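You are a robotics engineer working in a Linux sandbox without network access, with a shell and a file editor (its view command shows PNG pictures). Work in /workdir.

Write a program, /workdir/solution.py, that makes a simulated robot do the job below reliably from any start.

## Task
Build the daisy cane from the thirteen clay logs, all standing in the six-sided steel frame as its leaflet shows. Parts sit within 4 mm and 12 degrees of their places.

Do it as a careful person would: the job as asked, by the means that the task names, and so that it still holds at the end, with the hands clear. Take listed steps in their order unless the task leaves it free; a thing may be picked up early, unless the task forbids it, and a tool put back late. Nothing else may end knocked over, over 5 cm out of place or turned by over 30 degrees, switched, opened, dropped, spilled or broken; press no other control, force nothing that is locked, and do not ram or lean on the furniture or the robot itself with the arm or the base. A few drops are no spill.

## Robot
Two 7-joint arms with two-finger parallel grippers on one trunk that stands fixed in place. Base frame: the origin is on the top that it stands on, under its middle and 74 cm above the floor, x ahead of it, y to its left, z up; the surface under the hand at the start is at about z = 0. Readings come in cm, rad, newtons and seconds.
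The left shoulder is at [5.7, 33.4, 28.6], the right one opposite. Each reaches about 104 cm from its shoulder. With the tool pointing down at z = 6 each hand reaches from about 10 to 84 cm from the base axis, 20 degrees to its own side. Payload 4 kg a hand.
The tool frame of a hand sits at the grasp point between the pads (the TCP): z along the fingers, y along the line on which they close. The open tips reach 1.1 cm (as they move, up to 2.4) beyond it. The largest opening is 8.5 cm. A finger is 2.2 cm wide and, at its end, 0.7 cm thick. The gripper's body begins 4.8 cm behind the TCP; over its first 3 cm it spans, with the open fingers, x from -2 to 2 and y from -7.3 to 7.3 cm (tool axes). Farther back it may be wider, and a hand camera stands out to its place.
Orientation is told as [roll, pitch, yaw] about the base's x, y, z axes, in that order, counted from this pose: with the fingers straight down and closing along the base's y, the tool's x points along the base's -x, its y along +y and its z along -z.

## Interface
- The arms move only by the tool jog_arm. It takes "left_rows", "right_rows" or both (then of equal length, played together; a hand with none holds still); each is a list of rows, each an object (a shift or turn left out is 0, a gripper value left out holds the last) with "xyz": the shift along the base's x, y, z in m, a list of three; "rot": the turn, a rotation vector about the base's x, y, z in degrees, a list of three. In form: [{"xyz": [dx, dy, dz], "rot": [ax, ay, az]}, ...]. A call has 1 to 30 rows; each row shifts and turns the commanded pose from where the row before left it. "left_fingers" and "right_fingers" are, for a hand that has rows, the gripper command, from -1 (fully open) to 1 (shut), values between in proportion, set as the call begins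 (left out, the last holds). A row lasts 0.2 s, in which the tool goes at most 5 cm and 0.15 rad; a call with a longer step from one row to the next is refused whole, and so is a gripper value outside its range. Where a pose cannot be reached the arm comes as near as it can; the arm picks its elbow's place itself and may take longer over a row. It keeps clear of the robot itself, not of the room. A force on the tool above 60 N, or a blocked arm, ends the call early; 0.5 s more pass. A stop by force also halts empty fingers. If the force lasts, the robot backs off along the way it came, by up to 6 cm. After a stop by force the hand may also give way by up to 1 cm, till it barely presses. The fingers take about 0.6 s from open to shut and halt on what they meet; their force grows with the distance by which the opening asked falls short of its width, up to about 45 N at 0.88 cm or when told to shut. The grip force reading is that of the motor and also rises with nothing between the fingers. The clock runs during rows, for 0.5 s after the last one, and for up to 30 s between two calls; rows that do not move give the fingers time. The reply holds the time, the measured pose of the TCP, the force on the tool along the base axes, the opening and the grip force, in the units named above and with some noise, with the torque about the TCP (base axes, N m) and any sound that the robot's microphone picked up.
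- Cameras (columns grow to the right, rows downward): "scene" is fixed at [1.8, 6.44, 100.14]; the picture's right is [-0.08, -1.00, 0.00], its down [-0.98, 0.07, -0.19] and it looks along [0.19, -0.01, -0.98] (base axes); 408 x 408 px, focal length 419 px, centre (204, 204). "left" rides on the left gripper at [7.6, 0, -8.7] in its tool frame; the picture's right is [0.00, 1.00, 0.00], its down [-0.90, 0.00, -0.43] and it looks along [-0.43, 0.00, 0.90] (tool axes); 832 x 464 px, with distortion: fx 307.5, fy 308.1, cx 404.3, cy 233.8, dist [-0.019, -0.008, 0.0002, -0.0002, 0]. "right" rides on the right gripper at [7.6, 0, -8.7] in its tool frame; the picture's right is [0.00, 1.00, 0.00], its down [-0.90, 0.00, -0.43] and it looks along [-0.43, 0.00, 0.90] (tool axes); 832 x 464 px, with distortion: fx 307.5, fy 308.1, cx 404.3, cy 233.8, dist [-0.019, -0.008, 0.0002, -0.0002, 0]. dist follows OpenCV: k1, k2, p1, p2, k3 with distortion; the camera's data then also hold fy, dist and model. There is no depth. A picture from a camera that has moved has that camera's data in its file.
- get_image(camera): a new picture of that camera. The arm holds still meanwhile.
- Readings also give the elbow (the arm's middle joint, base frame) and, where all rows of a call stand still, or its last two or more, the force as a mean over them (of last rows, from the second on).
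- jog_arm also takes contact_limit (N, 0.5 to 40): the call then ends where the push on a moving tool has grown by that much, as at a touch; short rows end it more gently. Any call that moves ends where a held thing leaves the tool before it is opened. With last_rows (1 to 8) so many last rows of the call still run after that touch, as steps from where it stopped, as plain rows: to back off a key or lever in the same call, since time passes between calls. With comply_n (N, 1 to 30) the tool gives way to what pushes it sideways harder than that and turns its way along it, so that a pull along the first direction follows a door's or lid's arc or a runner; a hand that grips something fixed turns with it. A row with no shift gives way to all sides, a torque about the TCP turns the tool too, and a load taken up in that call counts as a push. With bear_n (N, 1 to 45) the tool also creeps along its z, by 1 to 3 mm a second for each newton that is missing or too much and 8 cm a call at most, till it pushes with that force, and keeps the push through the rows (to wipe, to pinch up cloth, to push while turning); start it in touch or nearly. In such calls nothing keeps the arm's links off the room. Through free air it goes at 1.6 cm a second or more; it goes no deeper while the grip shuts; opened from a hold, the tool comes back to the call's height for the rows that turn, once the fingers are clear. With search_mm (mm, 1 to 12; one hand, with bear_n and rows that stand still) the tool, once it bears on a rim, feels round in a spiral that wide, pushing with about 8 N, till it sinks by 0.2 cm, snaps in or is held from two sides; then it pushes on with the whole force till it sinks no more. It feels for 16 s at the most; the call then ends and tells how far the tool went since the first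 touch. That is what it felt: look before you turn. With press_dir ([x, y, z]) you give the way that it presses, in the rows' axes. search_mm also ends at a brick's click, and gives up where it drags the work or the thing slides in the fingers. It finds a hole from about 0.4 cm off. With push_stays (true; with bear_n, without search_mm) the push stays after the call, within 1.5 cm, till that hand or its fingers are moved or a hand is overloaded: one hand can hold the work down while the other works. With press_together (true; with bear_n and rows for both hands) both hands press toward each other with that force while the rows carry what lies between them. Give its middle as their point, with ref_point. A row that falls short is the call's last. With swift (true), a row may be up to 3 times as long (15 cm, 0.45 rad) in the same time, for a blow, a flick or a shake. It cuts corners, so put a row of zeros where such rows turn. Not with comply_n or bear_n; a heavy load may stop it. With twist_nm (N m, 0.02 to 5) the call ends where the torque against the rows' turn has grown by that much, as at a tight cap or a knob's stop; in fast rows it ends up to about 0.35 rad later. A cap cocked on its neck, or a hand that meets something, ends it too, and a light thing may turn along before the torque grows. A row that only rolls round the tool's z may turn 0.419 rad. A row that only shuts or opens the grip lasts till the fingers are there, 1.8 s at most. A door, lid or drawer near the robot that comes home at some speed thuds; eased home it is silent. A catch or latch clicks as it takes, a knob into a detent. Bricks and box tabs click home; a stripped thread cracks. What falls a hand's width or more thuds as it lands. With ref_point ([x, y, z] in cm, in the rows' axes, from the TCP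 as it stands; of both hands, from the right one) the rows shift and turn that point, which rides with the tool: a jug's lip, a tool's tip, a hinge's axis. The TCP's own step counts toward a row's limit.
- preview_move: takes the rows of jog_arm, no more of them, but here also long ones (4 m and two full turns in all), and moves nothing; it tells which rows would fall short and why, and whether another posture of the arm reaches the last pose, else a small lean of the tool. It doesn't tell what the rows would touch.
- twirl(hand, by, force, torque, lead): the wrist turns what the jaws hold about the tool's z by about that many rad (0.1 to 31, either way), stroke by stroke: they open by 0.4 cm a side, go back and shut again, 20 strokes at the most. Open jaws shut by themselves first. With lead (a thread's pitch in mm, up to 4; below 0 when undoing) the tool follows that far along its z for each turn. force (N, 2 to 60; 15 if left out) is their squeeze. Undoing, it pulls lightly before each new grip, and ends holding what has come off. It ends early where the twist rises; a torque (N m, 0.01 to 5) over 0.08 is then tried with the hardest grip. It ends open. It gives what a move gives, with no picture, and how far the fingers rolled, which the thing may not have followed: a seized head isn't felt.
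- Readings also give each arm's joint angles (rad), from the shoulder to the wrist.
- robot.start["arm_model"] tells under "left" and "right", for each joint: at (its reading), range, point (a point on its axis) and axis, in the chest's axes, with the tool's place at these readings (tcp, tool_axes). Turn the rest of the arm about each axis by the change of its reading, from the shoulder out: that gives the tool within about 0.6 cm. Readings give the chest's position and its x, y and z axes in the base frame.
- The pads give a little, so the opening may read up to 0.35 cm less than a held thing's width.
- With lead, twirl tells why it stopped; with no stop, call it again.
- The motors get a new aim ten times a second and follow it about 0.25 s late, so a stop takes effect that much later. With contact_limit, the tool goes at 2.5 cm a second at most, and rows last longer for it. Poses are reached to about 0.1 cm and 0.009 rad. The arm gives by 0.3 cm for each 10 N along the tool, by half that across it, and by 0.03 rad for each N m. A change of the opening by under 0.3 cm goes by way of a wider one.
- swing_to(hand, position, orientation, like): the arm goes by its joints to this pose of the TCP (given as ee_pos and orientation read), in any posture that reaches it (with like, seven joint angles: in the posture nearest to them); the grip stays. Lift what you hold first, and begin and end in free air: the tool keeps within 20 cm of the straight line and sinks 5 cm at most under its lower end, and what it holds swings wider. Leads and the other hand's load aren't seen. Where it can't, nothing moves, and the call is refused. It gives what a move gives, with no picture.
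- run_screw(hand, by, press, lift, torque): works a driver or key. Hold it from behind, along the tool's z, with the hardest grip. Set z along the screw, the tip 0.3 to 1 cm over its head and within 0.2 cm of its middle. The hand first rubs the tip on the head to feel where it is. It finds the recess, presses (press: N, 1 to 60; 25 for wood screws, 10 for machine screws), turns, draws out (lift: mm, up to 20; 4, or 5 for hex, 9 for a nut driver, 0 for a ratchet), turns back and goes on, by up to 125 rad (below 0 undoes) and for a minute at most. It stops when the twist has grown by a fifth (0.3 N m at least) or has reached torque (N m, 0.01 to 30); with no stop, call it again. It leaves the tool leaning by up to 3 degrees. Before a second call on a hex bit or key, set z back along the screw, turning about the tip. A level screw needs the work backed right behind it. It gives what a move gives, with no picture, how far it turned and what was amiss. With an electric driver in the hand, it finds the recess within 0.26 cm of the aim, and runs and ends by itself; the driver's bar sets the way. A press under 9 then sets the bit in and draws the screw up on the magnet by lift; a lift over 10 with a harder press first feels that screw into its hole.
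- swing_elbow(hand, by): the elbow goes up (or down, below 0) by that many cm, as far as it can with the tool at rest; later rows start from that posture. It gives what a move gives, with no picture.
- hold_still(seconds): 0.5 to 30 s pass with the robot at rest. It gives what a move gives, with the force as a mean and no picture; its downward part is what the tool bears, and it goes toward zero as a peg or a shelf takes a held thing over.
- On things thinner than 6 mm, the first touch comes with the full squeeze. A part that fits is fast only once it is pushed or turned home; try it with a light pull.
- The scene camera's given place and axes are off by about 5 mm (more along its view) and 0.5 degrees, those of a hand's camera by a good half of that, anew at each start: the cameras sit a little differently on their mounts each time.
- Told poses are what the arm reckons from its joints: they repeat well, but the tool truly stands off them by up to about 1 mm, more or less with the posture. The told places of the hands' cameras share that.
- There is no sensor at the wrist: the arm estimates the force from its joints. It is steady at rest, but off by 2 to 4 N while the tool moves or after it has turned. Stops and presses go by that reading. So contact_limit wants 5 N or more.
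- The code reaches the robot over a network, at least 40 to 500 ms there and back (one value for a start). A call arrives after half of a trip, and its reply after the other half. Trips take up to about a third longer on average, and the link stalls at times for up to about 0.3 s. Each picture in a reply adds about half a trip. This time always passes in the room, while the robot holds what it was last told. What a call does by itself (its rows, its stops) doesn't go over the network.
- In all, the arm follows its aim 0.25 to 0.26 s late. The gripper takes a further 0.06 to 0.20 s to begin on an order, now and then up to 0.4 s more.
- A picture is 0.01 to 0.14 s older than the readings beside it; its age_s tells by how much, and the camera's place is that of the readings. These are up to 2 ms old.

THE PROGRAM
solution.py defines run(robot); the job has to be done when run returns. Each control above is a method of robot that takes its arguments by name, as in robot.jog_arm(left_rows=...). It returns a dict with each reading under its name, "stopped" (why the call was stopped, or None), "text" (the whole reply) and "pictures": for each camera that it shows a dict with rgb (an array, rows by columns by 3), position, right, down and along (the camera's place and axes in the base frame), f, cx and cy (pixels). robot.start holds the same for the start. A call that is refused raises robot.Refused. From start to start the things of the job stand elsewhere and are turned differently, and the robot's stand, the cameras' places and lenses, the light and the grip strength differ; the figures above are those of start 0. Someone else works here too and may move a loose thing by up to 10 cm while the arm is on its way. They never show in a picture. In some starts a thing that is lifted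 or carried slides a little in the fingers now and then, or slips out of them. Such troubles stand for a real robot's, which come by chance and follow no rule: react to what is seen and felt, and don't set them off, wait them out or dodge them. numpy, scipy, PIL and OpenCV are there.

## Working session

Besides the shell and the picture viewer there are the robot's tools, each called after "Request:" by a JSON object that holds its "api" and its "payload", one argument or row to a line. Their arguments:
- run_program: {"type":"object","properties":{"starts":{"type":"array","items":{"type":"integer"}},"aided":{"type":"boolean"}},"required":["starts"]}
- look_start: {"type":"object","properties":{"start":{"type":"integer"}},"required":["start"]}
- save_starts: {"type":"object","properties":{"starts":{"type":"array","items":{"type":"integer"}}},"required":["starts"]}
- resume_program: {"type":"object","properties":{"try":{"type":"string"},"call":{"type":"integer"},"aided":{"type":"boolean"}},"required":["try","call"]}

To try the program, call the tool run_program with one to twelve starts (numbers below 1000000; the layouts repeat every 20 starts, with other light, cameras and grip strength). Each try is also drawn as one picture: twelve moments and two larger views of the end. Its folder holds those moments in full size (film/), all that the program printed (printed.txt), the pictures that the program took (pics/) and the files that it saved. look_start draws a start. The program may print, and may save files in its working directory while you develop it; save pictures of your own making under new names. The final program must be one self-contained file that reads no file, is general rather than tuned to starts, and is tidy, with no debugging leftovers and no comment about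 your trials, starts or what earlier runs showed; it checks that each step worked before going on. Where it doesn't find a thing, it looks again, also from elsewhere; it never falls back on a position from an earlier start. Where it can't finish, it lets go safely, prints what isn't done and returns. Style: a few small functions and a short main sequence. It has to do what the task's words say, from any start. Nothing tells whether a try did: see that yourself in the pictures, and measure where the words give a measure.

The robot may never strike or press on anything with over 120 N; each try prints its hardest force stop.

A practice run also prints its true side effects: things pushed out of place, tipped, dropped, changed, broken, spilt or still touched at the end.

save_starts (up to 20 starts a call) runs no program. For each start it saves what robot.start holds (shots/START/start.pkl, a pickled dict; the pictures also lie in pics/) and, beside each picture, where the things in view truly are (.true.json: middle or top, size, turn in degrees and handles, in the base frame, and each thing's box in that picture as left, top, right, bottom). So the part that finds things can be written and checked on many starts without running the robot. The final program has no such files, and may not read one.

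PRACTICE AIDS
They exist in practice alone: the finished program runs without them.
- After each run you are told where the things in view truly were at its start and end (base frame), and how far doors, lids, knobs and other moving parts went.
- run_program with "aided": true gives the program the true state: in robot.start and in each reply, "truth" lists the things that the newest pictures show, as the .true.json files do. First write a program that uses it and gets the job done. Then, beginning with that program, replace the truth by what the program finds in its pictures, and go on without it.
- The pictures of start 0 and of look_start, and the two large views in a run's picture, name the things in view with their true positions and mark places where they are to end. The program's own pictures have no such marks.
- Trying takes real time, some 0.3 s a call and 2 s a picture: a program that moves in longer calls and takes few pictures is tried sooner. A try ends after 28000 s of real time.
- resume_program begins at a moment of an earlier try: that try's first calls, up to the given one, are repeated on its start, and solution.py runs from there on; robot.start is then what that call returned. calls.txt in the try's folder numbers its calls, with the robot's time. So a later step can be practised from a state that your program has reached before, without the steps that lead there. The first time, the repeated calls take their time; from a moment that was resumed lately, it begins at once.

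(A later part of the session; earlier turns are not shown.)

View /workdir/dev/a.png

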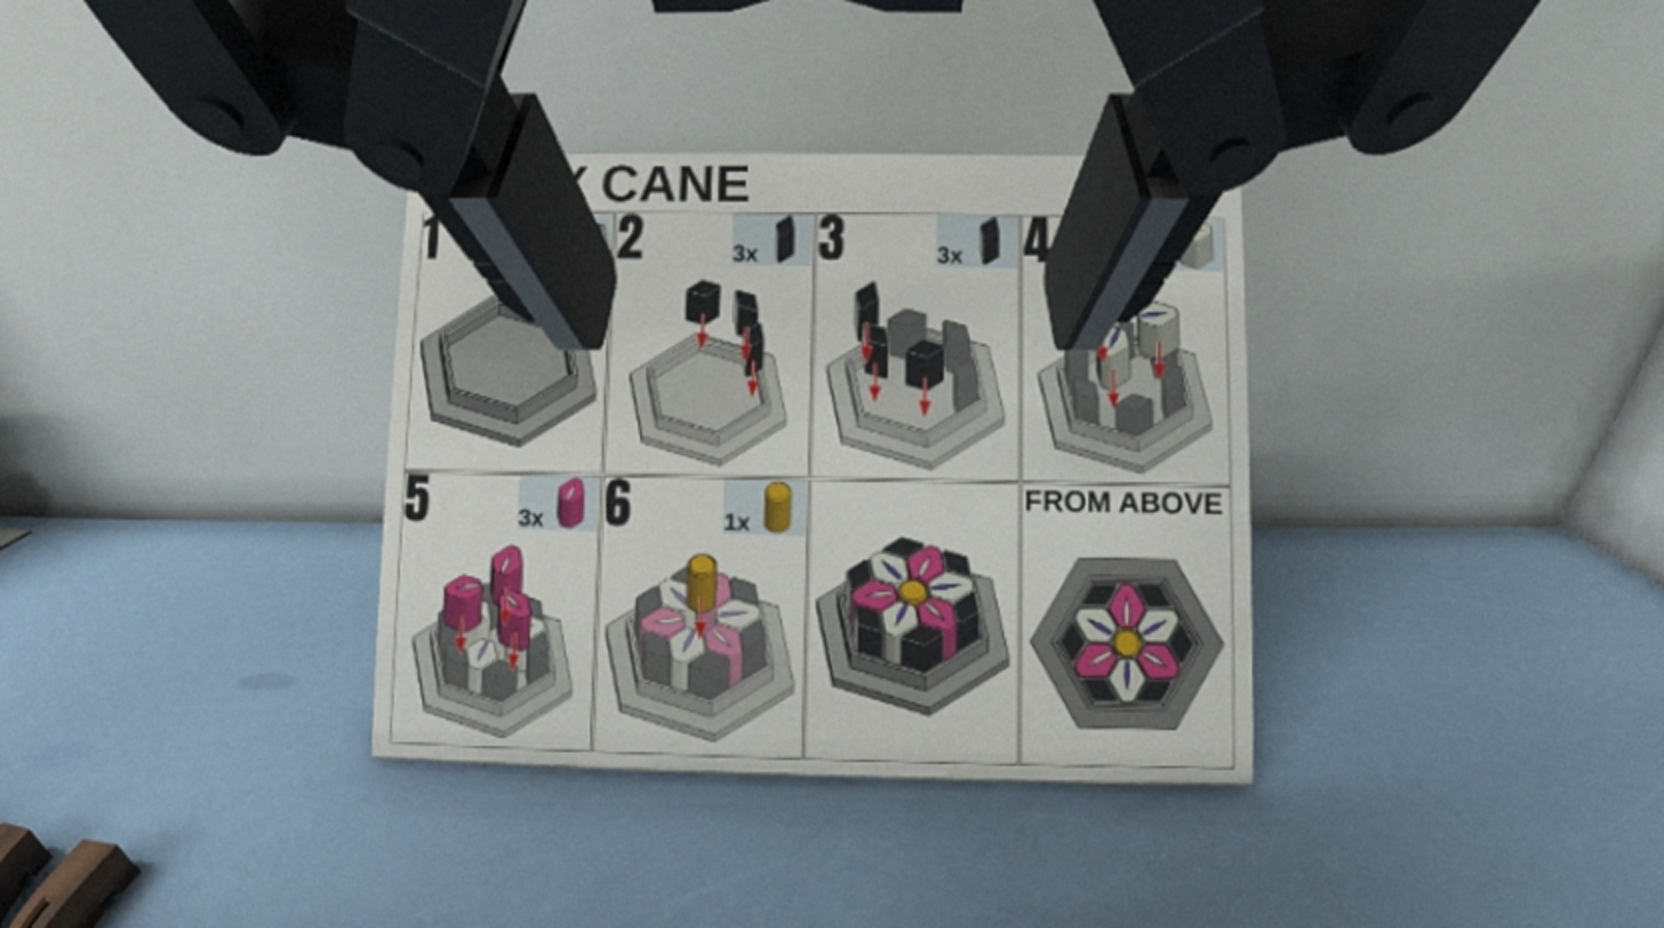

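View /workdir/dev/b.png

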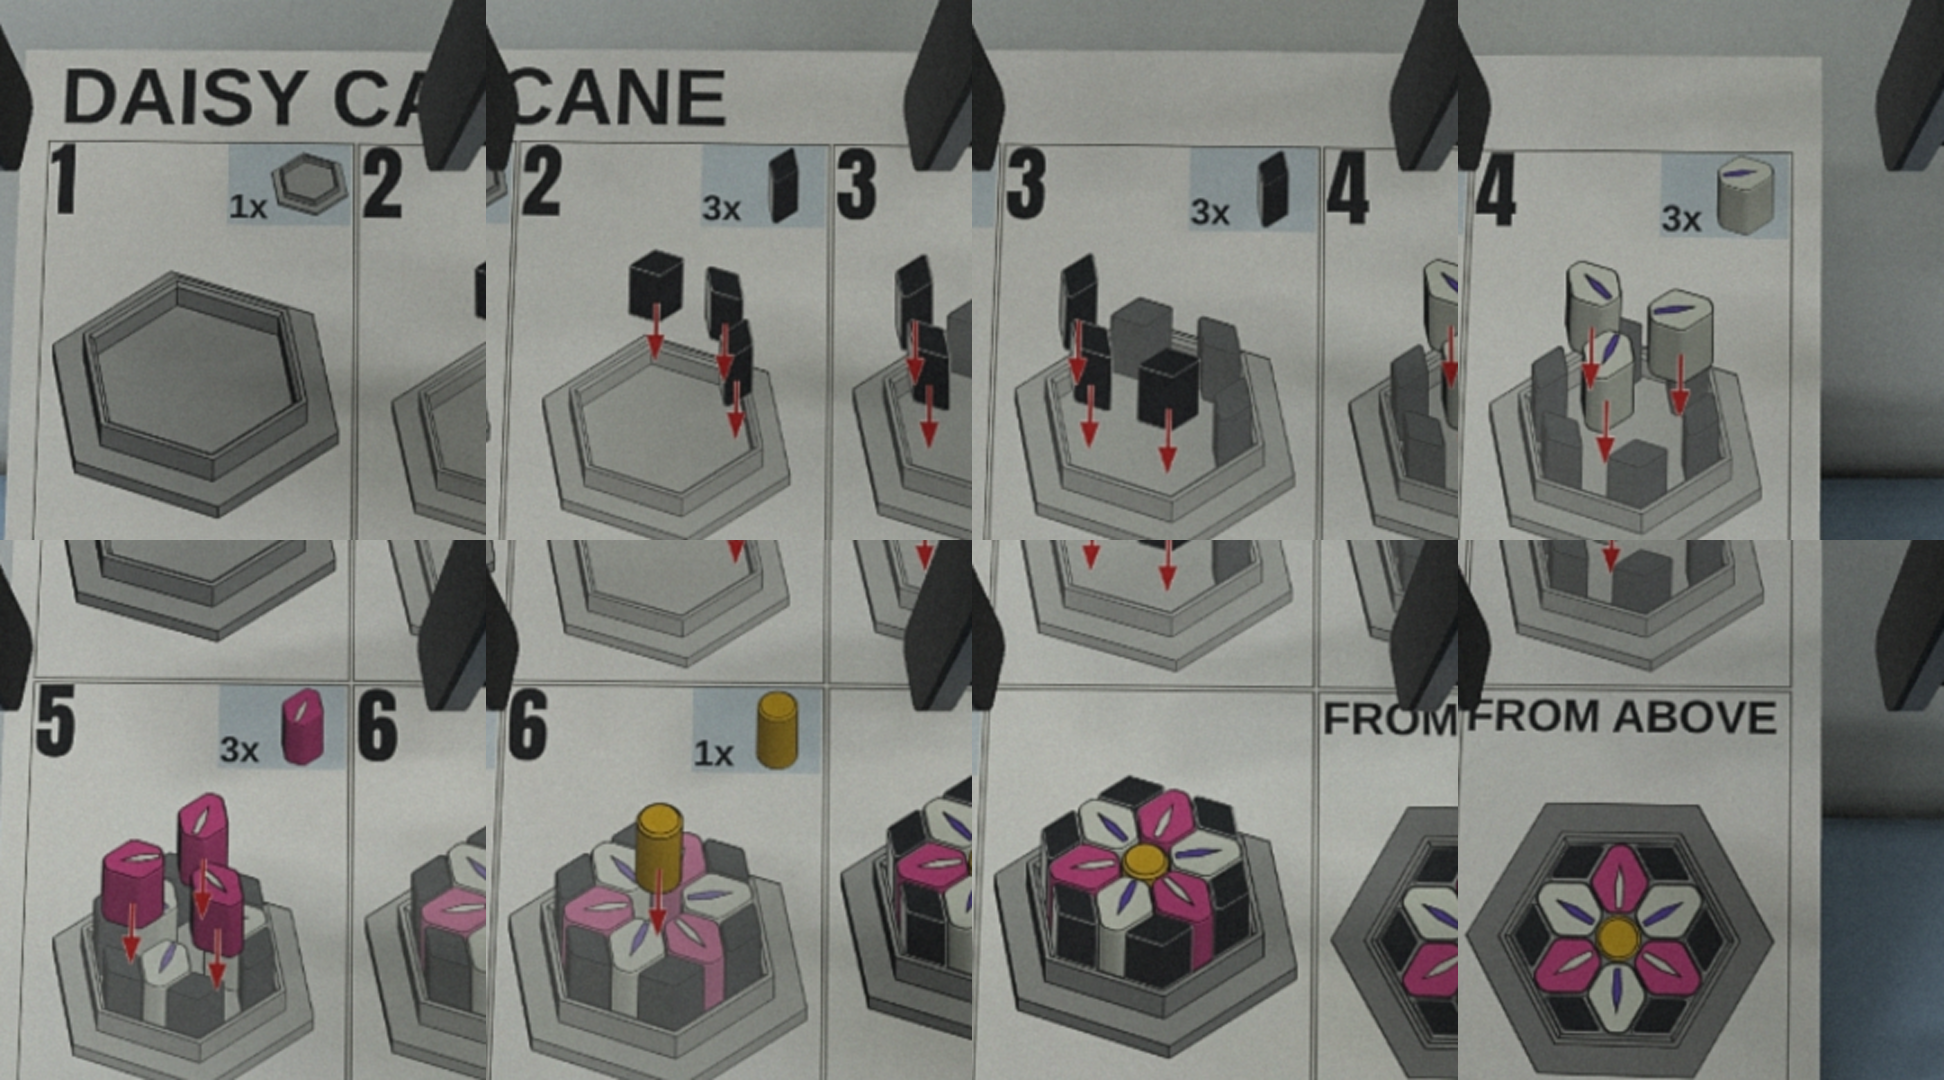

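View /workdir/dev/c.png

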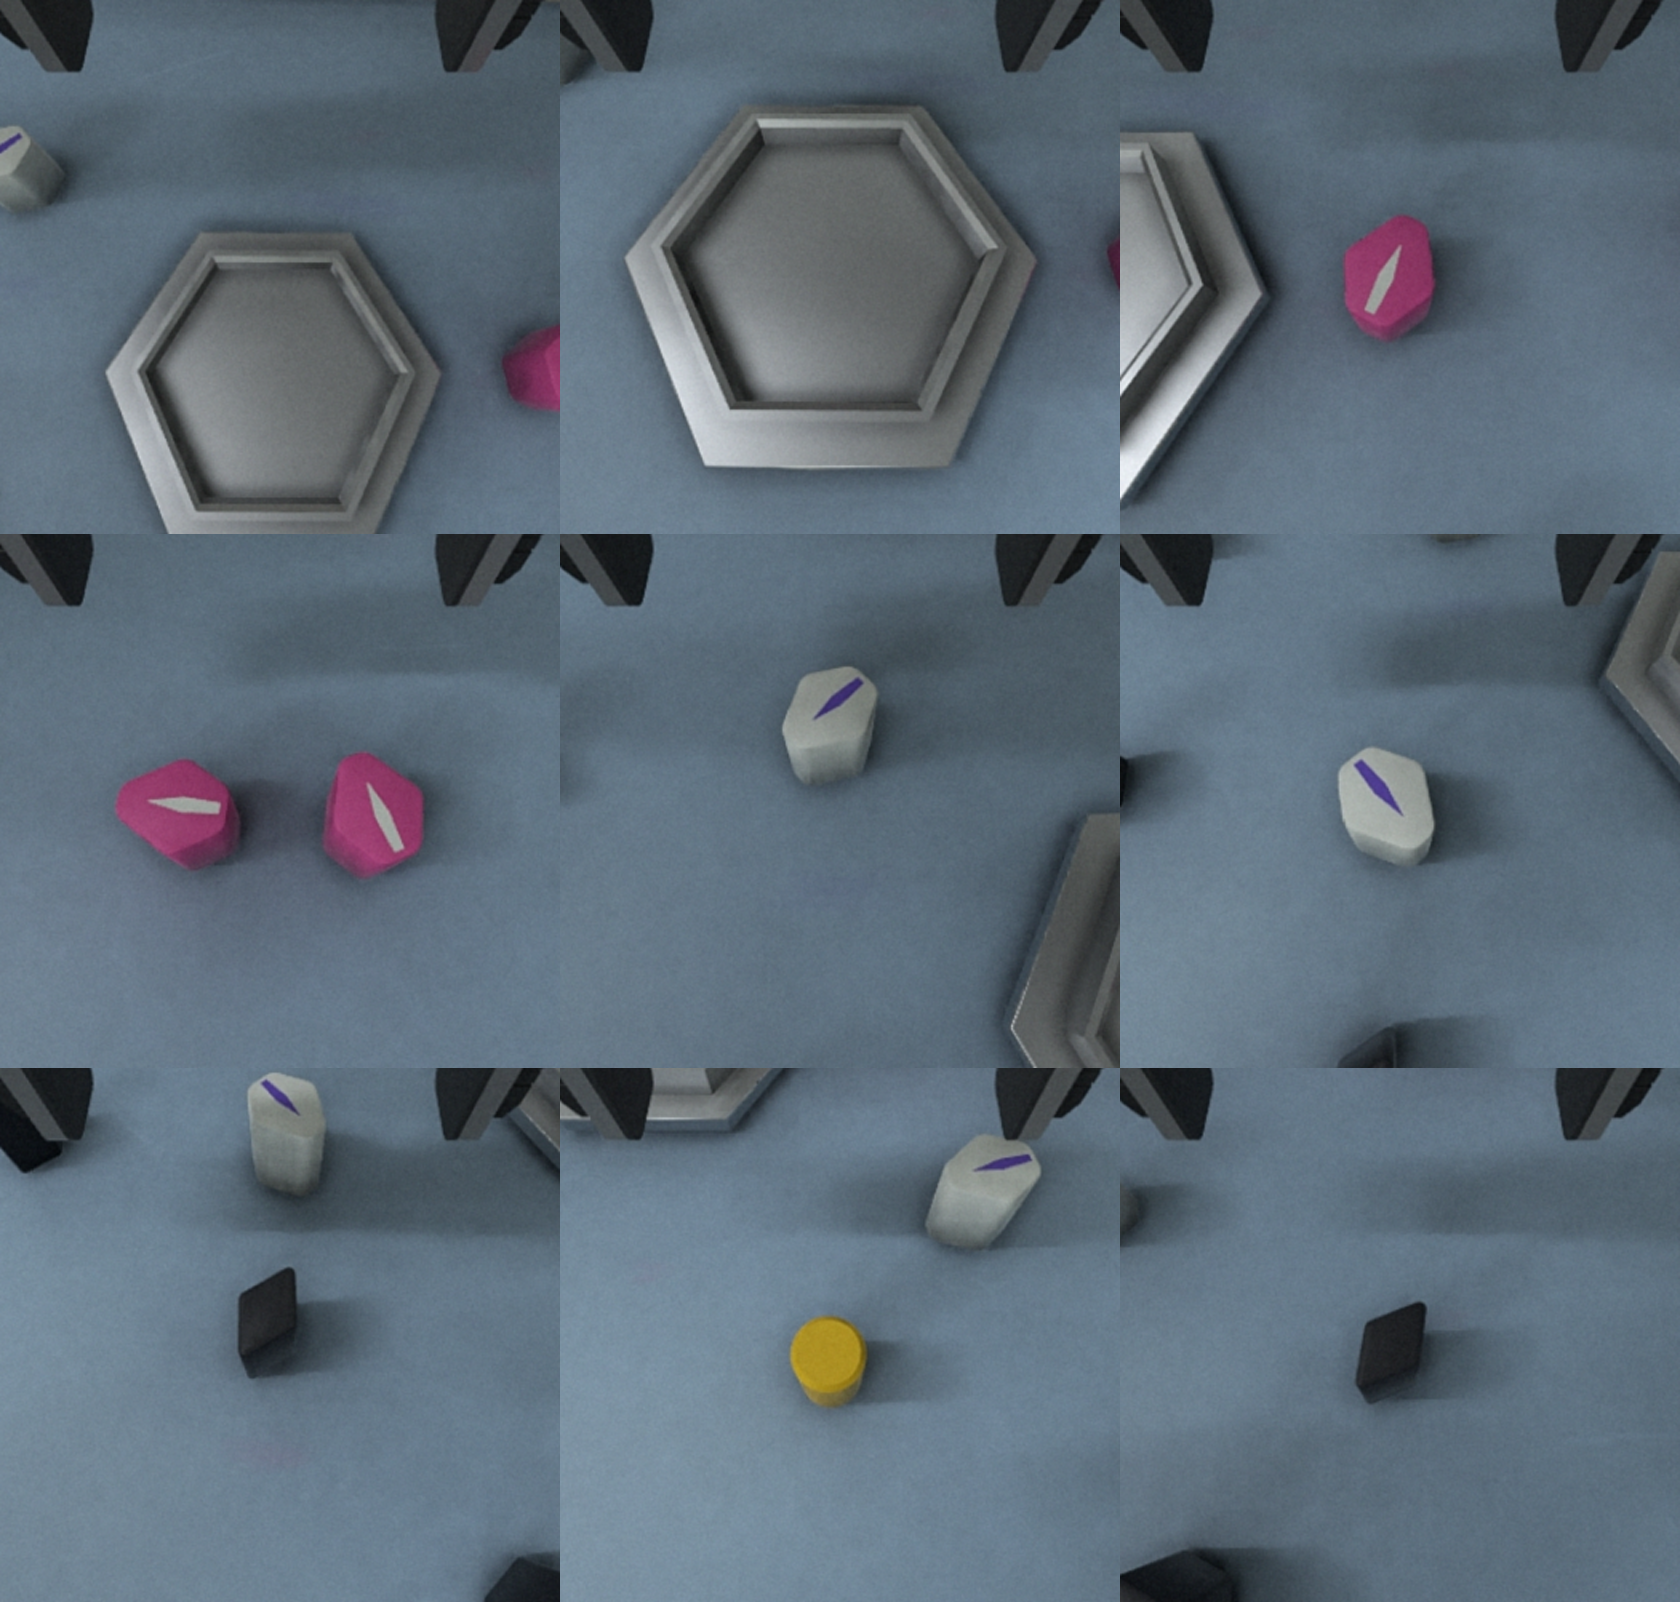

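```bash
cd /workdir; cat > dev/cam.py <<'E'
import pickle,cv2,numpy as np
def project(p,X):
    d=np.asarray(X,float)-p['position']
    z=d@p['along']; x=d@p['right']/z; y=d@p['down']/z
    if 'dist' in p:
        k1,k2,p1,p2,k3=p['dist']; r=x*x+y*y; g=1+k1*r+k2*r*r+k3*r**3
        x,y=x*g+2*p1*x*y+p2*(r+2*x*x), y*g+p1*(r+2*y*y)+2*p2*x*y
    return np.stack([p['cx']+p['f']*x,p['cy']+p.get('fy',p['f'])*y],-1)
def ortho(p,c,ex,ey,half,res,off=0.5):
    t=(np.arange(int(2*half*res))+.5)/res-half
    X=np.asarray(c)+t[None,:,None]*np.asarray(ex)+t[:,None,None]*np.asarray(ey)
    uv=project(p,X).astype(np.float32)-off
    return cv2.remap(p['rgb'],uv[...,0],uv[...,1],cv2.INTER_CUBIC)
def grid(im,half,res,step=0.5):
    im=im.copy()
    for a in np.arange(-int(half/step),int(half/step)+1)*step:
        for b in np.arange(-int(half/step),int(half/step)+1)*step:
            cv2.circle(im,(int((a+half)*res),int((b+half)*res)),2 if a==0 or b==0 else 1,(0,255,0),-1)
    return im
E
cat > dev/v.py <<'E'
from cam import *
def L(n): return pickle.load(open(f'runs/003_start0/{n}.pkl','rb'))['pictures']['right']
p=L('l_0'); im=p['rgb'][::-1,::-1]
big=cv2.resize(im[235:395,285:475],None,fx=6,fy=6,interpolation=cv2.INTER_CUBIC)
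cv2.imwrite('dev/a.png',np.clip(big[...,::-1]*1.6,0,255))
out=[]
for n,c,yaw in (('c_2',(33.2,-4.9),-24),('c_3',(35.1,-16.2),85),('c_5',(28.1,18.4),-139),('c_6',(21.7,18.9),-118),('c_8',(18.9,-17),53),('c_7',(18.7,-2),0)):
    a=np.radians(yaw); ex=np.array([np.cos(a),np.sin(a),0]); ey=np.array([np.sin(a),-np.cos(a),0])
    o=ortho(L(n),[*c,3.6],ex,ey,2,120)
    o=(255*(o/255)**0.6).astype(np.uint8)
    out.append(grid(o,2,120))
cv2.imwrite('dev/b.png',np.vstack([np.hstack(out[:3]),np.hstack(out[3:])])[...,::-1])
E
python3 dev/v.py
```

```text
[ WARN:0@0.060] global loadsave.cpp:1063 imwrite_ Unsupported depth image for selected encoder is fallbacked to CV_8U.
```

View /workdir/dev/a.png

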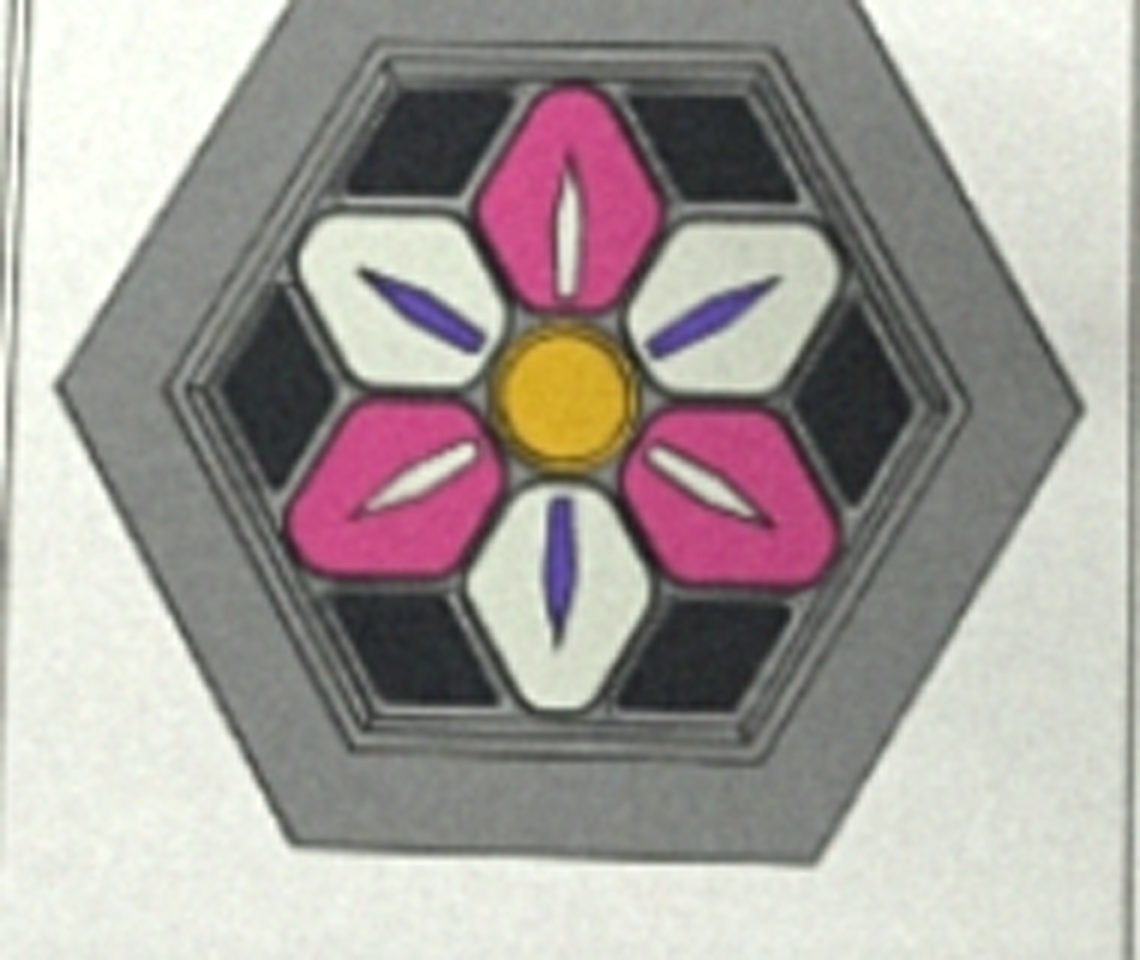

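View /workdir/dev/b.png

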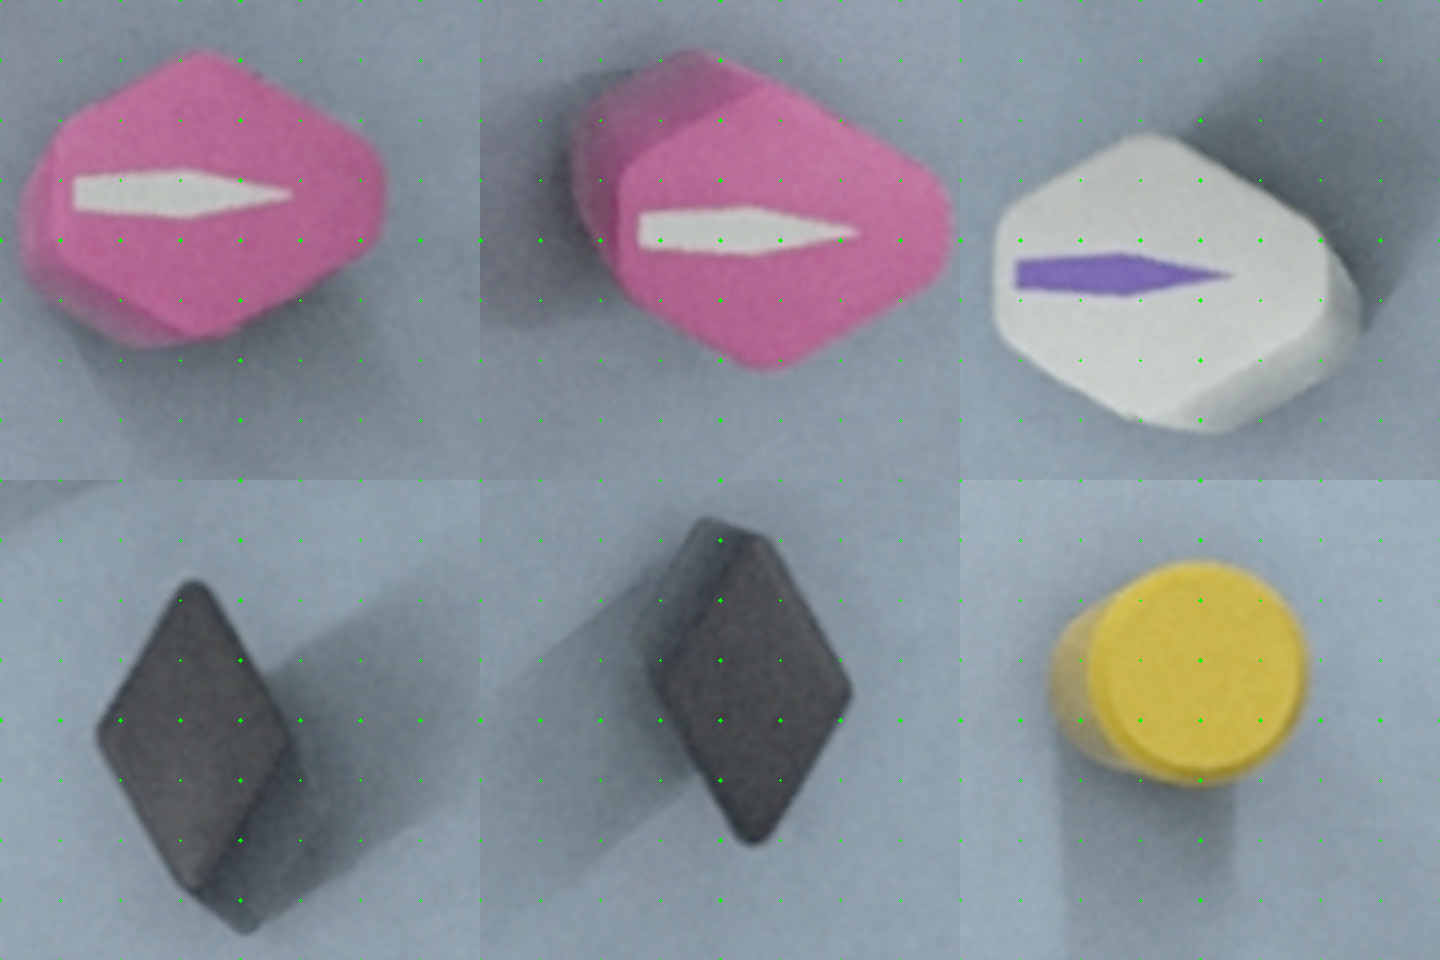

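```bash
cd /workdir; cat > dev/base.py <<'E'
import numpy as np, pickle
from scipy.spatial.transform import Rotation as Rot
def wrap(a): return (a+np.pi)%(2*np.pi)-np.pi
class Arm:
    def __init__(s,robot,side):
        s.robot=robot;s.side=side;s.r=robot.start; s.sg=1 if side=='left' else -1
        s.p=np.array(s.r[side+'_ee_pos'],float); s.yaw=s.r[side+'_orientation'][2]; s.tilt=0
    def g(s,k): return np.array(s.r[s.side+'_'+k])
    def bearing(s,p): return np.arctan2(p[1]-33*s.sg,p[0]-6)
    def go(s,p=None,yaw=None,tilt=None,step=4.0,width=None,extra=0,**kw):
        p=s.p if p is None else np.array(p,float)
        tilt=s.tilt if tilt is None else np.radians(tilt)
        if yaw is None: yaw=s.yaw
        else:
            mid=s.yaw+s.sg*s.g('joint angles')[6]+s.bearing(p)-s.bearing(s.p)
            yaw=mid+wrap(np.radians(yaw)-mid)
        d=p-s.p
        n=int(max(1,np.ceil(np.linalg.norm(d)/step),np.ceil(np.hypot(yaw-s.yaw,tilt-s.tilt)/0.14)))
        Rs=Rot.from_euler('yz',np.linspace([s.tilt,s.yaw],[tilt,yaw],n+1))
        rows=[{'xyz':list(d/n/100),'rot':list((Rs[i+1]*Rs[i].inv()).as_rotvec(degrees=True))} for i in range(n)]+[{}]*extra
        while rows:
            a={s.side+'_rows':rows[:30]}
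            if width is not None: a[s.side+'_fingers']=1-width/4.25
            s.r=s.robot.jog_arm(**a,**kw); rows=rows[30:]
        s.p=p;s.yaw=yaw;s.tilt=tilt
        r=s.r
        if r['stopped']: s.p=s.g('ee_pos'); print(r['text'])
        print(s.side,p.round(2),'err',(s.g('ee_pos')-p).round(2),s.g('orientation'),s.g('contact_force'),s.g('grip_width'),s.g('gripper_force'),s.g('joint angles')[[0,2,6]],r['stopped'],r['time_s'])
        return r
    def pic(s,name):
        r=s.robot.get_image(camera=s.side); r['state']={k:v for k,v in s.r.items() if k!='pictures'}
        pickle.dump(r,open(name+'.pkl','wb'))
        return r
def rz(yaw,v): return Rot.from_euler('z',yaw,degrees=True).apply(v)
E
cat dev/base.py > solution.py; cat >> solution.py <<'E'
def run(robot):
    a=Arm(robot,'right'); b=Arm(robot,'left')
    F=np.array([33,5,0.])
    b.go([35,38,35],yaw=60)
    for arm,yaws in ((a,(0,-60,-120,-180,-240,-290)),(b,(0,60,120,180,240,290))):
        arm.go([33,5,30],yaw=0)
        k=0
        for y in yaws:
            arm.go(F+[0,0,8],yaw=y,extra=2); arm.pic(f'{arm.side}_{k}'); k+=1
        for y in yaws[::-2]:
            arm.go(F+rz(y,[5,0,7]),yaw=y,tilt=0,extra=2); arm.pic(f'{arm.side}_{k}'); k+=1
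            arm.go(F+rz(y,[-2,0,7]),yaw=y,tilt=-25,extra=2); arm.pic(f'{arm.side}_{k}'); k+=1
        arm.go([33,5,30],tilt=0)
        arm.go([35,arm.sg*30,35],yaw=60*arm.sg)
    def truth(r):
        for t in r['truth']:
            if 'log' in t['name'] and t['foot_top_z'][0]>0.05: print('   T',t)
    for name,c,ty,gy,w,put in (('black',(29.0,27.5),-113,-113+30+90,1.42,(33,7.5)),('pink',(33.2,-4.9),-24,-24+30,2.1,(33,2.7)),('yellow',(18.7,-2),0,0,1.8,(35,5))):
        if name=='black': c=(21.7,18.9); gy=-118+30+90
        a.go([*c,15],yaw=gy,width=w+1.6); a.go([*c,7],extra=2); a.pic(name+'_pre'); a.go([*c,5.2],step=1,extra=2)
        a.go(width=w-0.4,extra=3); a.pic(name+'_grip')
        a.go([*c,20]); a.go([33,-5,20],yaw=0,extra=2); truth(a.pic(name+'_held'))
        b.go([33,14,24],yaw=-90,tilt=-50); b.go([33,0,14],extra=2); b.pic(name+'_s0')
        for k,y in enumerate((-30,-60,-90,-120)):
            a.go(yaw=y,extra=2); truth(b.pic(f'{name}_s{k+1}'))
        b.go([33,24,28])
        a.go([*put,12],yaw=0,extra=2)
        goal=a.p.copy()
        for i in range(4):
            a.go(a.p+goal-a.g('ee_pos'),extra=1); print('   resid',(a.g('ee_pos')-goal).round(2))
        a.p=a.p.copy()
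        for z in range(5): a.go(a.p-[0,0,1],step=0.5)
        a.go(a.p-[0,0,2],step=0.1,contact_limit=5)
        a.go(extra=3);truth(a.pic(name+'_put'))
        a.go(width=w+0.6,extra=3); a.go(a.p+[0,0,6]); truth(a.pic(name+'_after'))
E
```

```text
(no output)
```

Request:
{"api": "run_program", "payload": {
  "starts": [0],
  "aided": true
}}

```text
start 0: the program ran to its end; ended at 248 s after 166 calls; force stops 0; side effects: none; picture: runs/004_start0/film.png
truly, at the start (base frame, cm): black filler log middle [14.8, 12.5, 1.8], turned 71.0 degrees; black filler log middle [29.0, 27.5, 1.8], turned -113.0 degrees; black filler log middle [13.0, -12.2, 1.8], turned 126.0 degrees; black filler log middle [21.7, 18.9, 1.8], turned -118.0 degrees; black filler log middle [18.9, -17.0, 1.8], turned 53.0 degrees; black filler log middle [39.0, 27.0, 1.8], turned 153.0 degrees; white petal log middle [28.1, 18.4, 1.8], turned -139.0 degrees; pink petal log middle [35.1, -16.2, 1.8], turned 85.0 degrees; white petal log middle [40.6, 15.8, 1.8], turned 133.0 degrees; pink petal log middle [35.1, -21.1, 1.8], turned 22.0 degrees; white petal log middle [23.9, -6.6, 1.8], turned 105.0 degrees; pink petal log middle [33.2, -4.9, 1.8], turned -24.0 degrees; round yellow log middle [18.7, -2.0, 1.8], turned -14.0 degrees; sign post middle [42.0, 51.3, 11.2], turned -90.0 degrees; slotted rail middle [35.5, 35.5, 1.0], turned 0.0 degrees; slotted rail middle [35.5, 40.4, 1.0], turned 0.0 degrees
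truly, at the end (base frame, cm): black filler log middle [14.8, 12.5, 1.8], turned 71.0 degrees; black filler log middle [29.0, 27.5, 1.8], turned -113.0 degrees; black filler log middle [13.0, -12.2, 1.8], turned 126.0 degrees; black filler log middle [33.0, 7.8, 2.7], turned -112.0 degrees; black filler log middle [18.9, -17.0, 1.8], turned 53.0 degrees; black filler log middle [39.0, 27.0, 1.8], turned 153.0 degrees; white petal log middle [28.1, 18.4, 1.8], turned -139.0 degrees; pink petal log middle [35.1, -16.2, 1.8], turned 85.0 degrees; white petal log middle [40.6, 15.8, 1.8], turned 133.0 degrees; pink petal log middle [35.1, -21.1, 1.8], turned 22.0 degrees; white petal log middle [23.9, -6.6, 1.8], turned 105.0 degrees; pink petal log middle [32.9, 2.6, 2.7], turned -36.0 degrees; round yellow log middle [35.0, 5.1, 2.7], turned -14.0 degrees; steel cane frame middle [33.0, 5.0, 1.1], turned -90.0 degrees; cane leaflet middle [61.7, 6.6, 13.3], turned -92.0 degrees; slotted rail middle [35.5, 35.5, 1.0], turned 0.0 degrees
9 [0.92  0.005 2.225] None 239.6
time_s: 242.5
left_ee_pos: [33.09, 23.95, 27.76]
left_orientation: [-0.005, -0.873, -1.565]
left_contact_force: [4.2, 2.8, 0.9]
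left_torque: [-0.16, 0.34, -0.31]
left_grip_width: 8.53
left_gripper_force: 0.0
left_joint angles: [-0.555, 0.206, -0.065, 2.149, -0.749, 1.368, -0.702]
left_elbow: [12.99, 37.99, 69.81]
right_ee_pos: [35.02, 5.0, 6.11]
right_orientation: [-0.002, 0.002, -0.004]
right_contact_force: [1.0, 0.1, 3.1]
right_torque: [-0.04, 0.2, -0.01]
right_grip_width: 1.8
right_gripper_force: 15.3
right_joint angles: [0.918, 0.702, 0.002, 1.719, -0.002, 0.723, 2.224]
right_elbow: [22.91, -11.79, 60.69]
right joints allow a turn about the tool's z of: [6.283, -1.745]
chest position: [-0.0, 0.02, 28.57]
chest axes: [[1.0, 0.0, 0.0], [0.0, 1.0, 0.0], [0.0, 0.0, 1.0]]
stopped in row 11 (right hand): the force on the tool changed by as much as was asked; the commanded pose now lies on the row's line, as far along as the tool got
right [35.04  4.95  4.95] err [-0.02  0.05  1.16] [-0.002  0.002 -0.004] [1.  0.1 3.1] 1.8 15.3 [9.180e-01 2.000e-03 2.224e+00] stopped in row 11 (right hand): the force on the tool changed by as much as was asked; the commanded pose now lies on the row's line, as far along as the tool got 242.5
right [35.02  5.    6.11] err [0. 0. 0.] [-0.002  0.002 -0.004] [ 1.3 -0.1  2.8] 1.8 15.5 [9.180e-01 2.000e-03 2.224e+00] None 244.1
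   T {'name': 'black filler log', 'centre': [33.1, 7.5, 2.7], 'size': [1.6, 2.6, 3.6], 'yaw': -118.0, 'tilt': 0, 'foot_top_z': [0.9, 4.5]}
   T {'name': 'pink petal log', 'centre': [33.0, 2.7, 2.7], 'size': [2.8, 2.3, 3.6], 'yaw': -30.0, 'tilt': 0, 'foot_top_z': [0.9, 4.5]}
   T {'name': 'round yellow log', 'centre': [35.0, 5.1, 2.7], 'size': [1.8, 1.8, 3.6], 'yaw': -14.0, 'tilt': 0, 'foot_top_z': [0.9, 4.5]}
right [35.02  5.    6.11] err [0. 0. 0.] [-0.002  0.002 -0.004] [ 1.9 -0.3  3. ] 2.41 0.0 [9.180e-01 2.000e-03 2.224e+00] None 246.8
right [35.02  5.   12.11] err [ 0.02 -0.05  0.05] [-0.002  0.    -0.004] [ 0.3 -1.5 -1. ] 2.41 0.1 [ 0.906 -0.014  2.213] None 247.9
   T {'name': 'black filler log', 'centre': [33.0, 7.8, 2.7], 'size': [1.6, 2.6, 3.6], 'yaw': -112.0, 'tilt': 0, 'foot_top_z': [0.9, 4.5]}
   T {'name': 'pink petal log', 'centre': [32.9, 2.6, 2.7], 'size': [2.8, 2.3, 3.6], 'yaw': -36.0, 'tilt': 0, 'foot_top_z': [0.9, 4.5]}
   T {'name': 'round yellow log', 'centre': [35.0, 5.1, 2.7], 'size': [1.8, 1.8, 3.6], 'yaw': -14.0, 'tilt': 0, 'foot_top_z': [0.9, 4.5]}
```

```bash
cd /workdir; grep -E "^(left|right) \[|resid|  T " runs/004_start0/printed.txt | cut -c1-190 | sed -n '1,16p;32,62p'; grep resid runs/004_start0/printed.txt; cat > dev/v.py <<'E'
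from cam import *
def L(n): return list(pickle.load(open(f'runs/004_start0/{n}.pkl','rb'))['pictures'].values())[0]
def c(n):
    p=L(n); o=ortho(p,[33,-5,17],[-1,0,0],[0,0,-1],3,60); return (255*(o/255)**0.55).astype(np.uint8)
cv2.imwrite('dev/a.png',np.vstack([np.hstack([c(f'{n}_s{k}') for k in range(5)]) for n in ('black','pink','yellow')])[...,::-1])
def c(n):
    o=cv2.resize(L(n)['rgb'][170:370,304:504],None,fx=2,fy=2,interpolation=cv2.INTER_CUBIC); return (255*(o/255)**0.6).astype(np.uint8)
cv2.imwrite('dev/b.png',np.vstack([np.hstack([c(f'{n}_{k}') for k in ('grip','held','put','after')]) for n in ('black','pink','yellow')])[...,::-1])
E
python3 dev/v.py
```

```text
left [35. 38. 35.] err [-0.02  0.    0.08] [-0.003 -0.005  1.049] [2.  1.9 0.1] 8.53 0.0 [-1.213 -0.977  2.332] None 2.3
right [33.  5. 30.] err [-0.05  0.02 -0.05] [-0.004  0.    -0.002] [ 1.5  0.8 -2. ] 8.53 0.0 [ 0.878 -0.112  2.149] None 3.8
right [33.  5.  8.] err [-0.04 -0.03 -0.02] [-0.002  0.    -0.002] [-0.7  0.2  0.5] 8.53 0.0 [ 0.899 -0.079  2.126] None 6.1
right [33.  5.  8.] err [0.01 0.04 0.  ] [-0.004  0.003 -1.046] [ 0.1 -0.4 -1.8] 8.53 0.1 [1.08  0.201 1.311] None 9.2
right [33.  5.  8.] err [ 0.01 -0.03 -0.06] [-2.000e-03  0.000e+00 -2.094e+00] [ 2.6 -2.2  0.4] 8.53 0.0 [1.265 0.485 0.476] None 12.3
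right [33.  5.  8.] err [-0.01 -0.04 -0.03] [ 1.00e-03  2.00e-03 -3.14e+00] [ 1.6 -1.5 -1.2] 8.53 0.0 [ 1.44   0.775 -0.365] None 15.5
right [33.  5.  8.] err [-0.04  0.01 -0.01] [-0.004  0.003  2.096] [ 2.5 -2.2  0.5] 8.53 0.0 [ 1.566  1.014 -1.258] None 18.6
right [33.  5.  8.] err [-0.06 -0.02  0.02] [-0.005 -0.002  1.225] [ 2.  -0.3 -1.3] 8.53 0.1 [ 1.641  1.204 -2.018] None 21.4
right [34.71  9.7   7.  ] err [-0.04  0.   -0.05] [-0.005 -0.002  1.225] [ 2.6 -1.1  0.2] 8.53 0.0 [ 1.593  1.161 -2.124] None 23.3
right [32.32  3.12  7.  ] err [-0.03  0.03 -0.06] [-0.005 -0.438  1.224] [ 2.7  0.3 -0.8] 8.53 0.0 [ 1.552  1.052 -1.18 ] None 25.9
right [28.  5.  7.] err [-0.07  0.08  0.  ] [0.00e+00 2.00e-03 3.14e+00] [ 2.  -3.1 -0.3] 8.53 0.1 [ 1.63   0.915 -0.319] None 30.4
right [35.  5.  7.] err [-0.02  0.01 -0.03] [ 0.    -0.433  3.138] [ 2.5 -2.6  0.7] 8.53 0.0 [ 1.11   0.721 -0.209] None 32.7
right [35.5   0.67  7.  ] err [-0.04  0.09  0.04] [-0.002 -0.004 -1.046] [ 0.9 -1.1 -2.8] 8.53 0.0 [1.068 0.321 1.511] None 37.4
right [32.    6.73  7.  ] err [-0.08  0.1   0.03] [ 0.    -0.438 -1.049] [0.5 0.5 0.5] 8.53 0.0 [1.518 0.56  1.04 ] None 39.7
right [33.  5. 30.] err [-0.05  0.1   0.04] [ 0.002  0.002 -1.049] [ 1.8 -1.6 -1. ] 8.53 0.0 [1.276 0.496 1.314] None 42.2
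right [ 35. -30.  35.] err [-0.12  0.17 -0.03] [ 0.002  0.002 -1.049] [-0.5 -2.6  0. ] 8.53 0.1 [0.991 0.808 1.897] None 45.5
right [21.7 18.9 15. ] err [-0.04 -0.02 -0.02] [0.002 0.    0.033] [ 0.2 -0.9 -1.9] 2.99 0.1 [1.421 0.257 2.042] None 94.7
right [21.7 18.9  7. ] err [-0.05 -0.01  0.03] [ 0.002 -0.001  0.033] [-0.5  0.   0.2] 2.99 0.1 [1.41  0.234 2.066] None 96.9
right [21.7 18.9  5.2] err [-0.13  0.03  0.01] [ 0.002 -0.001  0.033] [ 0.9 -0.7 -0.5] 2.99 0.0 [1.405 0.222 2.066] None 98.9
right [21.7 18.9  5.2] err [-0.12  0.04  0.03] [ 0.003 -0.001  0.033] [ 0.9 -0.6 -0.3] 1.48 16.8 [1.405 0.222 2.066] None 100.8
right [21.7 18.9 20. ] err [-0.1  -0.01 -0.04] [-0.002  0.     0.033] [-0.2  0.9 -1.8] 1.48 16.7 [1.428 0.269 2.026] None 102.7
right [33. -5. 20.] err [-0.1   0.06  0.01] [-0.002  0.002 -0.006] [ 0.1  0.3 -2. ] 1.48 16.3 [1.068 0.342 2.466] None 105.3
   T {'name': 'black filler log', 'centre': [33.1, -4.9, 16.6], 'size': [1.6, 2.6, 3.6], 'yaw': -118.0, 'tilt': 1, 'foot_top_z': [14.8, 18.4]}
left [33. 14. 24.] err [ 0.17 -0.12 -0.12] [ 0.002 -0.871 -1.574] [3.8 3.9 0.3] 8.53 0.0 [-0.428 -0.305 -0.737] None 111.9
left [33.  0. 14.] err [ 0.1  -0.11 -0.13] [-0.005 -0.873 -1.566] [5.1 2.8 0.2] 8.53 0.0 [ 0.002 -0.438 -0.22 ] None 114.1
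right [33. -5. 20.] err [-0.15  0.06  0.02] [-0.002  0.002 -0.52 ] [-0.6 -0.3 -0.1] 1.48 16.8 [1.157 0.463 2.   ] None 116.4
   T {'name': 'black filler log', 'centre': [33.0, -5.0, 16.6], 'size': [1.6, 2.6, 3.6], 'yaw': -148.0, 'tilt': 1, 'foot_top_z': [14.8, 18.5]}
right [33. -5. 20.] err [-0.11  0.06 -0.01] [-0.003  0.004 -1.046] [ 1.6 -1.2 -0.1] 1.48 16.2 [1.222 0.552 1.517] None 118.8
   T {'name': 'black filler log', 'centre': [33.0, -5.0, 16.6], 'size': [1.6, 2.6, 3.6], 'yaw': -178.0, 'tilt': 1, 'foot_top_z': [14.8, 18.4]}
right [33. -5. 20.] err [-0.1   0.09 -0.01] [ 3.000e-03  1.000e-03 -1.571e+00] [ 2.6 -0.4  0.2] 1.48 16.0 [1.323 0.684 1.044] None 121.1
   T {'name': 'black filler log', 'centre': [32.9, -5.0, 16.6], 'size': [1.6, 2.6, 3.6], 'yaw': 152.0, 'tilt': 1, 'foot_top_z': [14.8, 18.4]}
right [33. -5. 20.] err [-0.07  0.07 -0.06] [ 0.000e+00  2.000e-03 -2.091e+00] [ 1.3 -0.7  0.6] 1.48 16.5 [1.414 0.82  0.593] None 123.4
   T {'name': 'black filler log', 'centre': [32.9, -5.0, 16.6], 'size': [1.6, 2.6, 3.6], 'yaw': 122.0, 'tilt': 1, 'foot_top_z': [14.7, 18.4]}
left [33. 24. 28.] err [ 0.14 -0.05 -0.21] [ 0.    -0.871 -1.566] [ 4.6  1.7 -0.4] 8.53 0.1 [-0.579 -0.094 -0.707] None 126.1
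right [33.   7.5 12. ] err [-0.05  0.06  0.01] [-0.004  0.    -0.005] [-0.5 -0.2 -0.4] 1.48 16.4 [1.101 0.185 2.271] None 130.3
right [33.05  7.44 11.99] err [-0.12  0.03  0.04] [-0.002  0.    -0.007] [-0.3  0.4 -2. ] 1.48 16.0 [1.101 0.185 2.272] None 131.4
   resid [-0.07 -0.03  0.03]
right [33.12  7.47 11.96] err [-0.1   0.01  0.05] [-0.004  0.    -0.007] [-1.5  0.9 -2.6] 1.48 16.6 [1.098 0.185 2.272] None 132.6
   resid [ 0.02 -0.02  0.01]
right [33.1   7.49 11.95] err [-0.09  0.06  0.06] [-0.004  0.    -0.007] [-2.2  1.4 -1.4] 1.48 16.3 [1.1   0.185 2.272] None 133.7
   resid [0.01 0.05 0.01]
right [33.09  7.44 11.94] err [-0.11  0.05  0.06] [-0.002  0.    -0.007] [ 0.   0.7 -2.6] 1.48 16.9 [1.1   0.183 2.272] None 134.9
   resid [-0.02 -0.01  0.  ]
right [33.09  7.44 10.94] err [-0.09  0.05 -0.  ] [-0.004  0.002 -0.007] [0.2 0.2 0.5] 1.48 16.2 [1.094 0.178 2.272] None 136.1
right [33.09  7.44  9.94] err [-0.14  0.03 -0.02] [-0.004  0.002 -0.007] [-0.5  0.8 -0.7] 1.48 16.4 [1.091 0.171 2.274] None 137.2
right [33.09  7.44  8.94] err [-0.13  0.04 -0.01] [-0.002  0.    -0.007] [ 1.1 -0.1 -0.4] 1.48 16.9 [1.101 0.187 2.29 ] None 138.3
right [33.09  7.44  7.94] err [-0.12  0.03 -0.01] [-0.004  0.002 -0.007] [ 0.4 -0.3  1.1] 1.48 16.2 [1.096 0.18  2.292] None 139.4
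   resid [-0.07 -0.03  0.03]
   resid [ 0.02 -0.02  0.01]
   resid [0.01 0.05 0.01]
   resid [-0.02 -0.01  0.  ]
   resid [-0.07  0.02  0.  ]
   resid [ 0.04  0.   -0.02]
   resid [0.05 0.   0.09]
   resid [-0.08  0.03 -0.06]
   resid [-0.01  0.05  0.05]
   resid [-0.02 -0.06 -0.05]
   resid [0.   0.01 0.02]
   resid [ 0.   -0.01  0.01]
```

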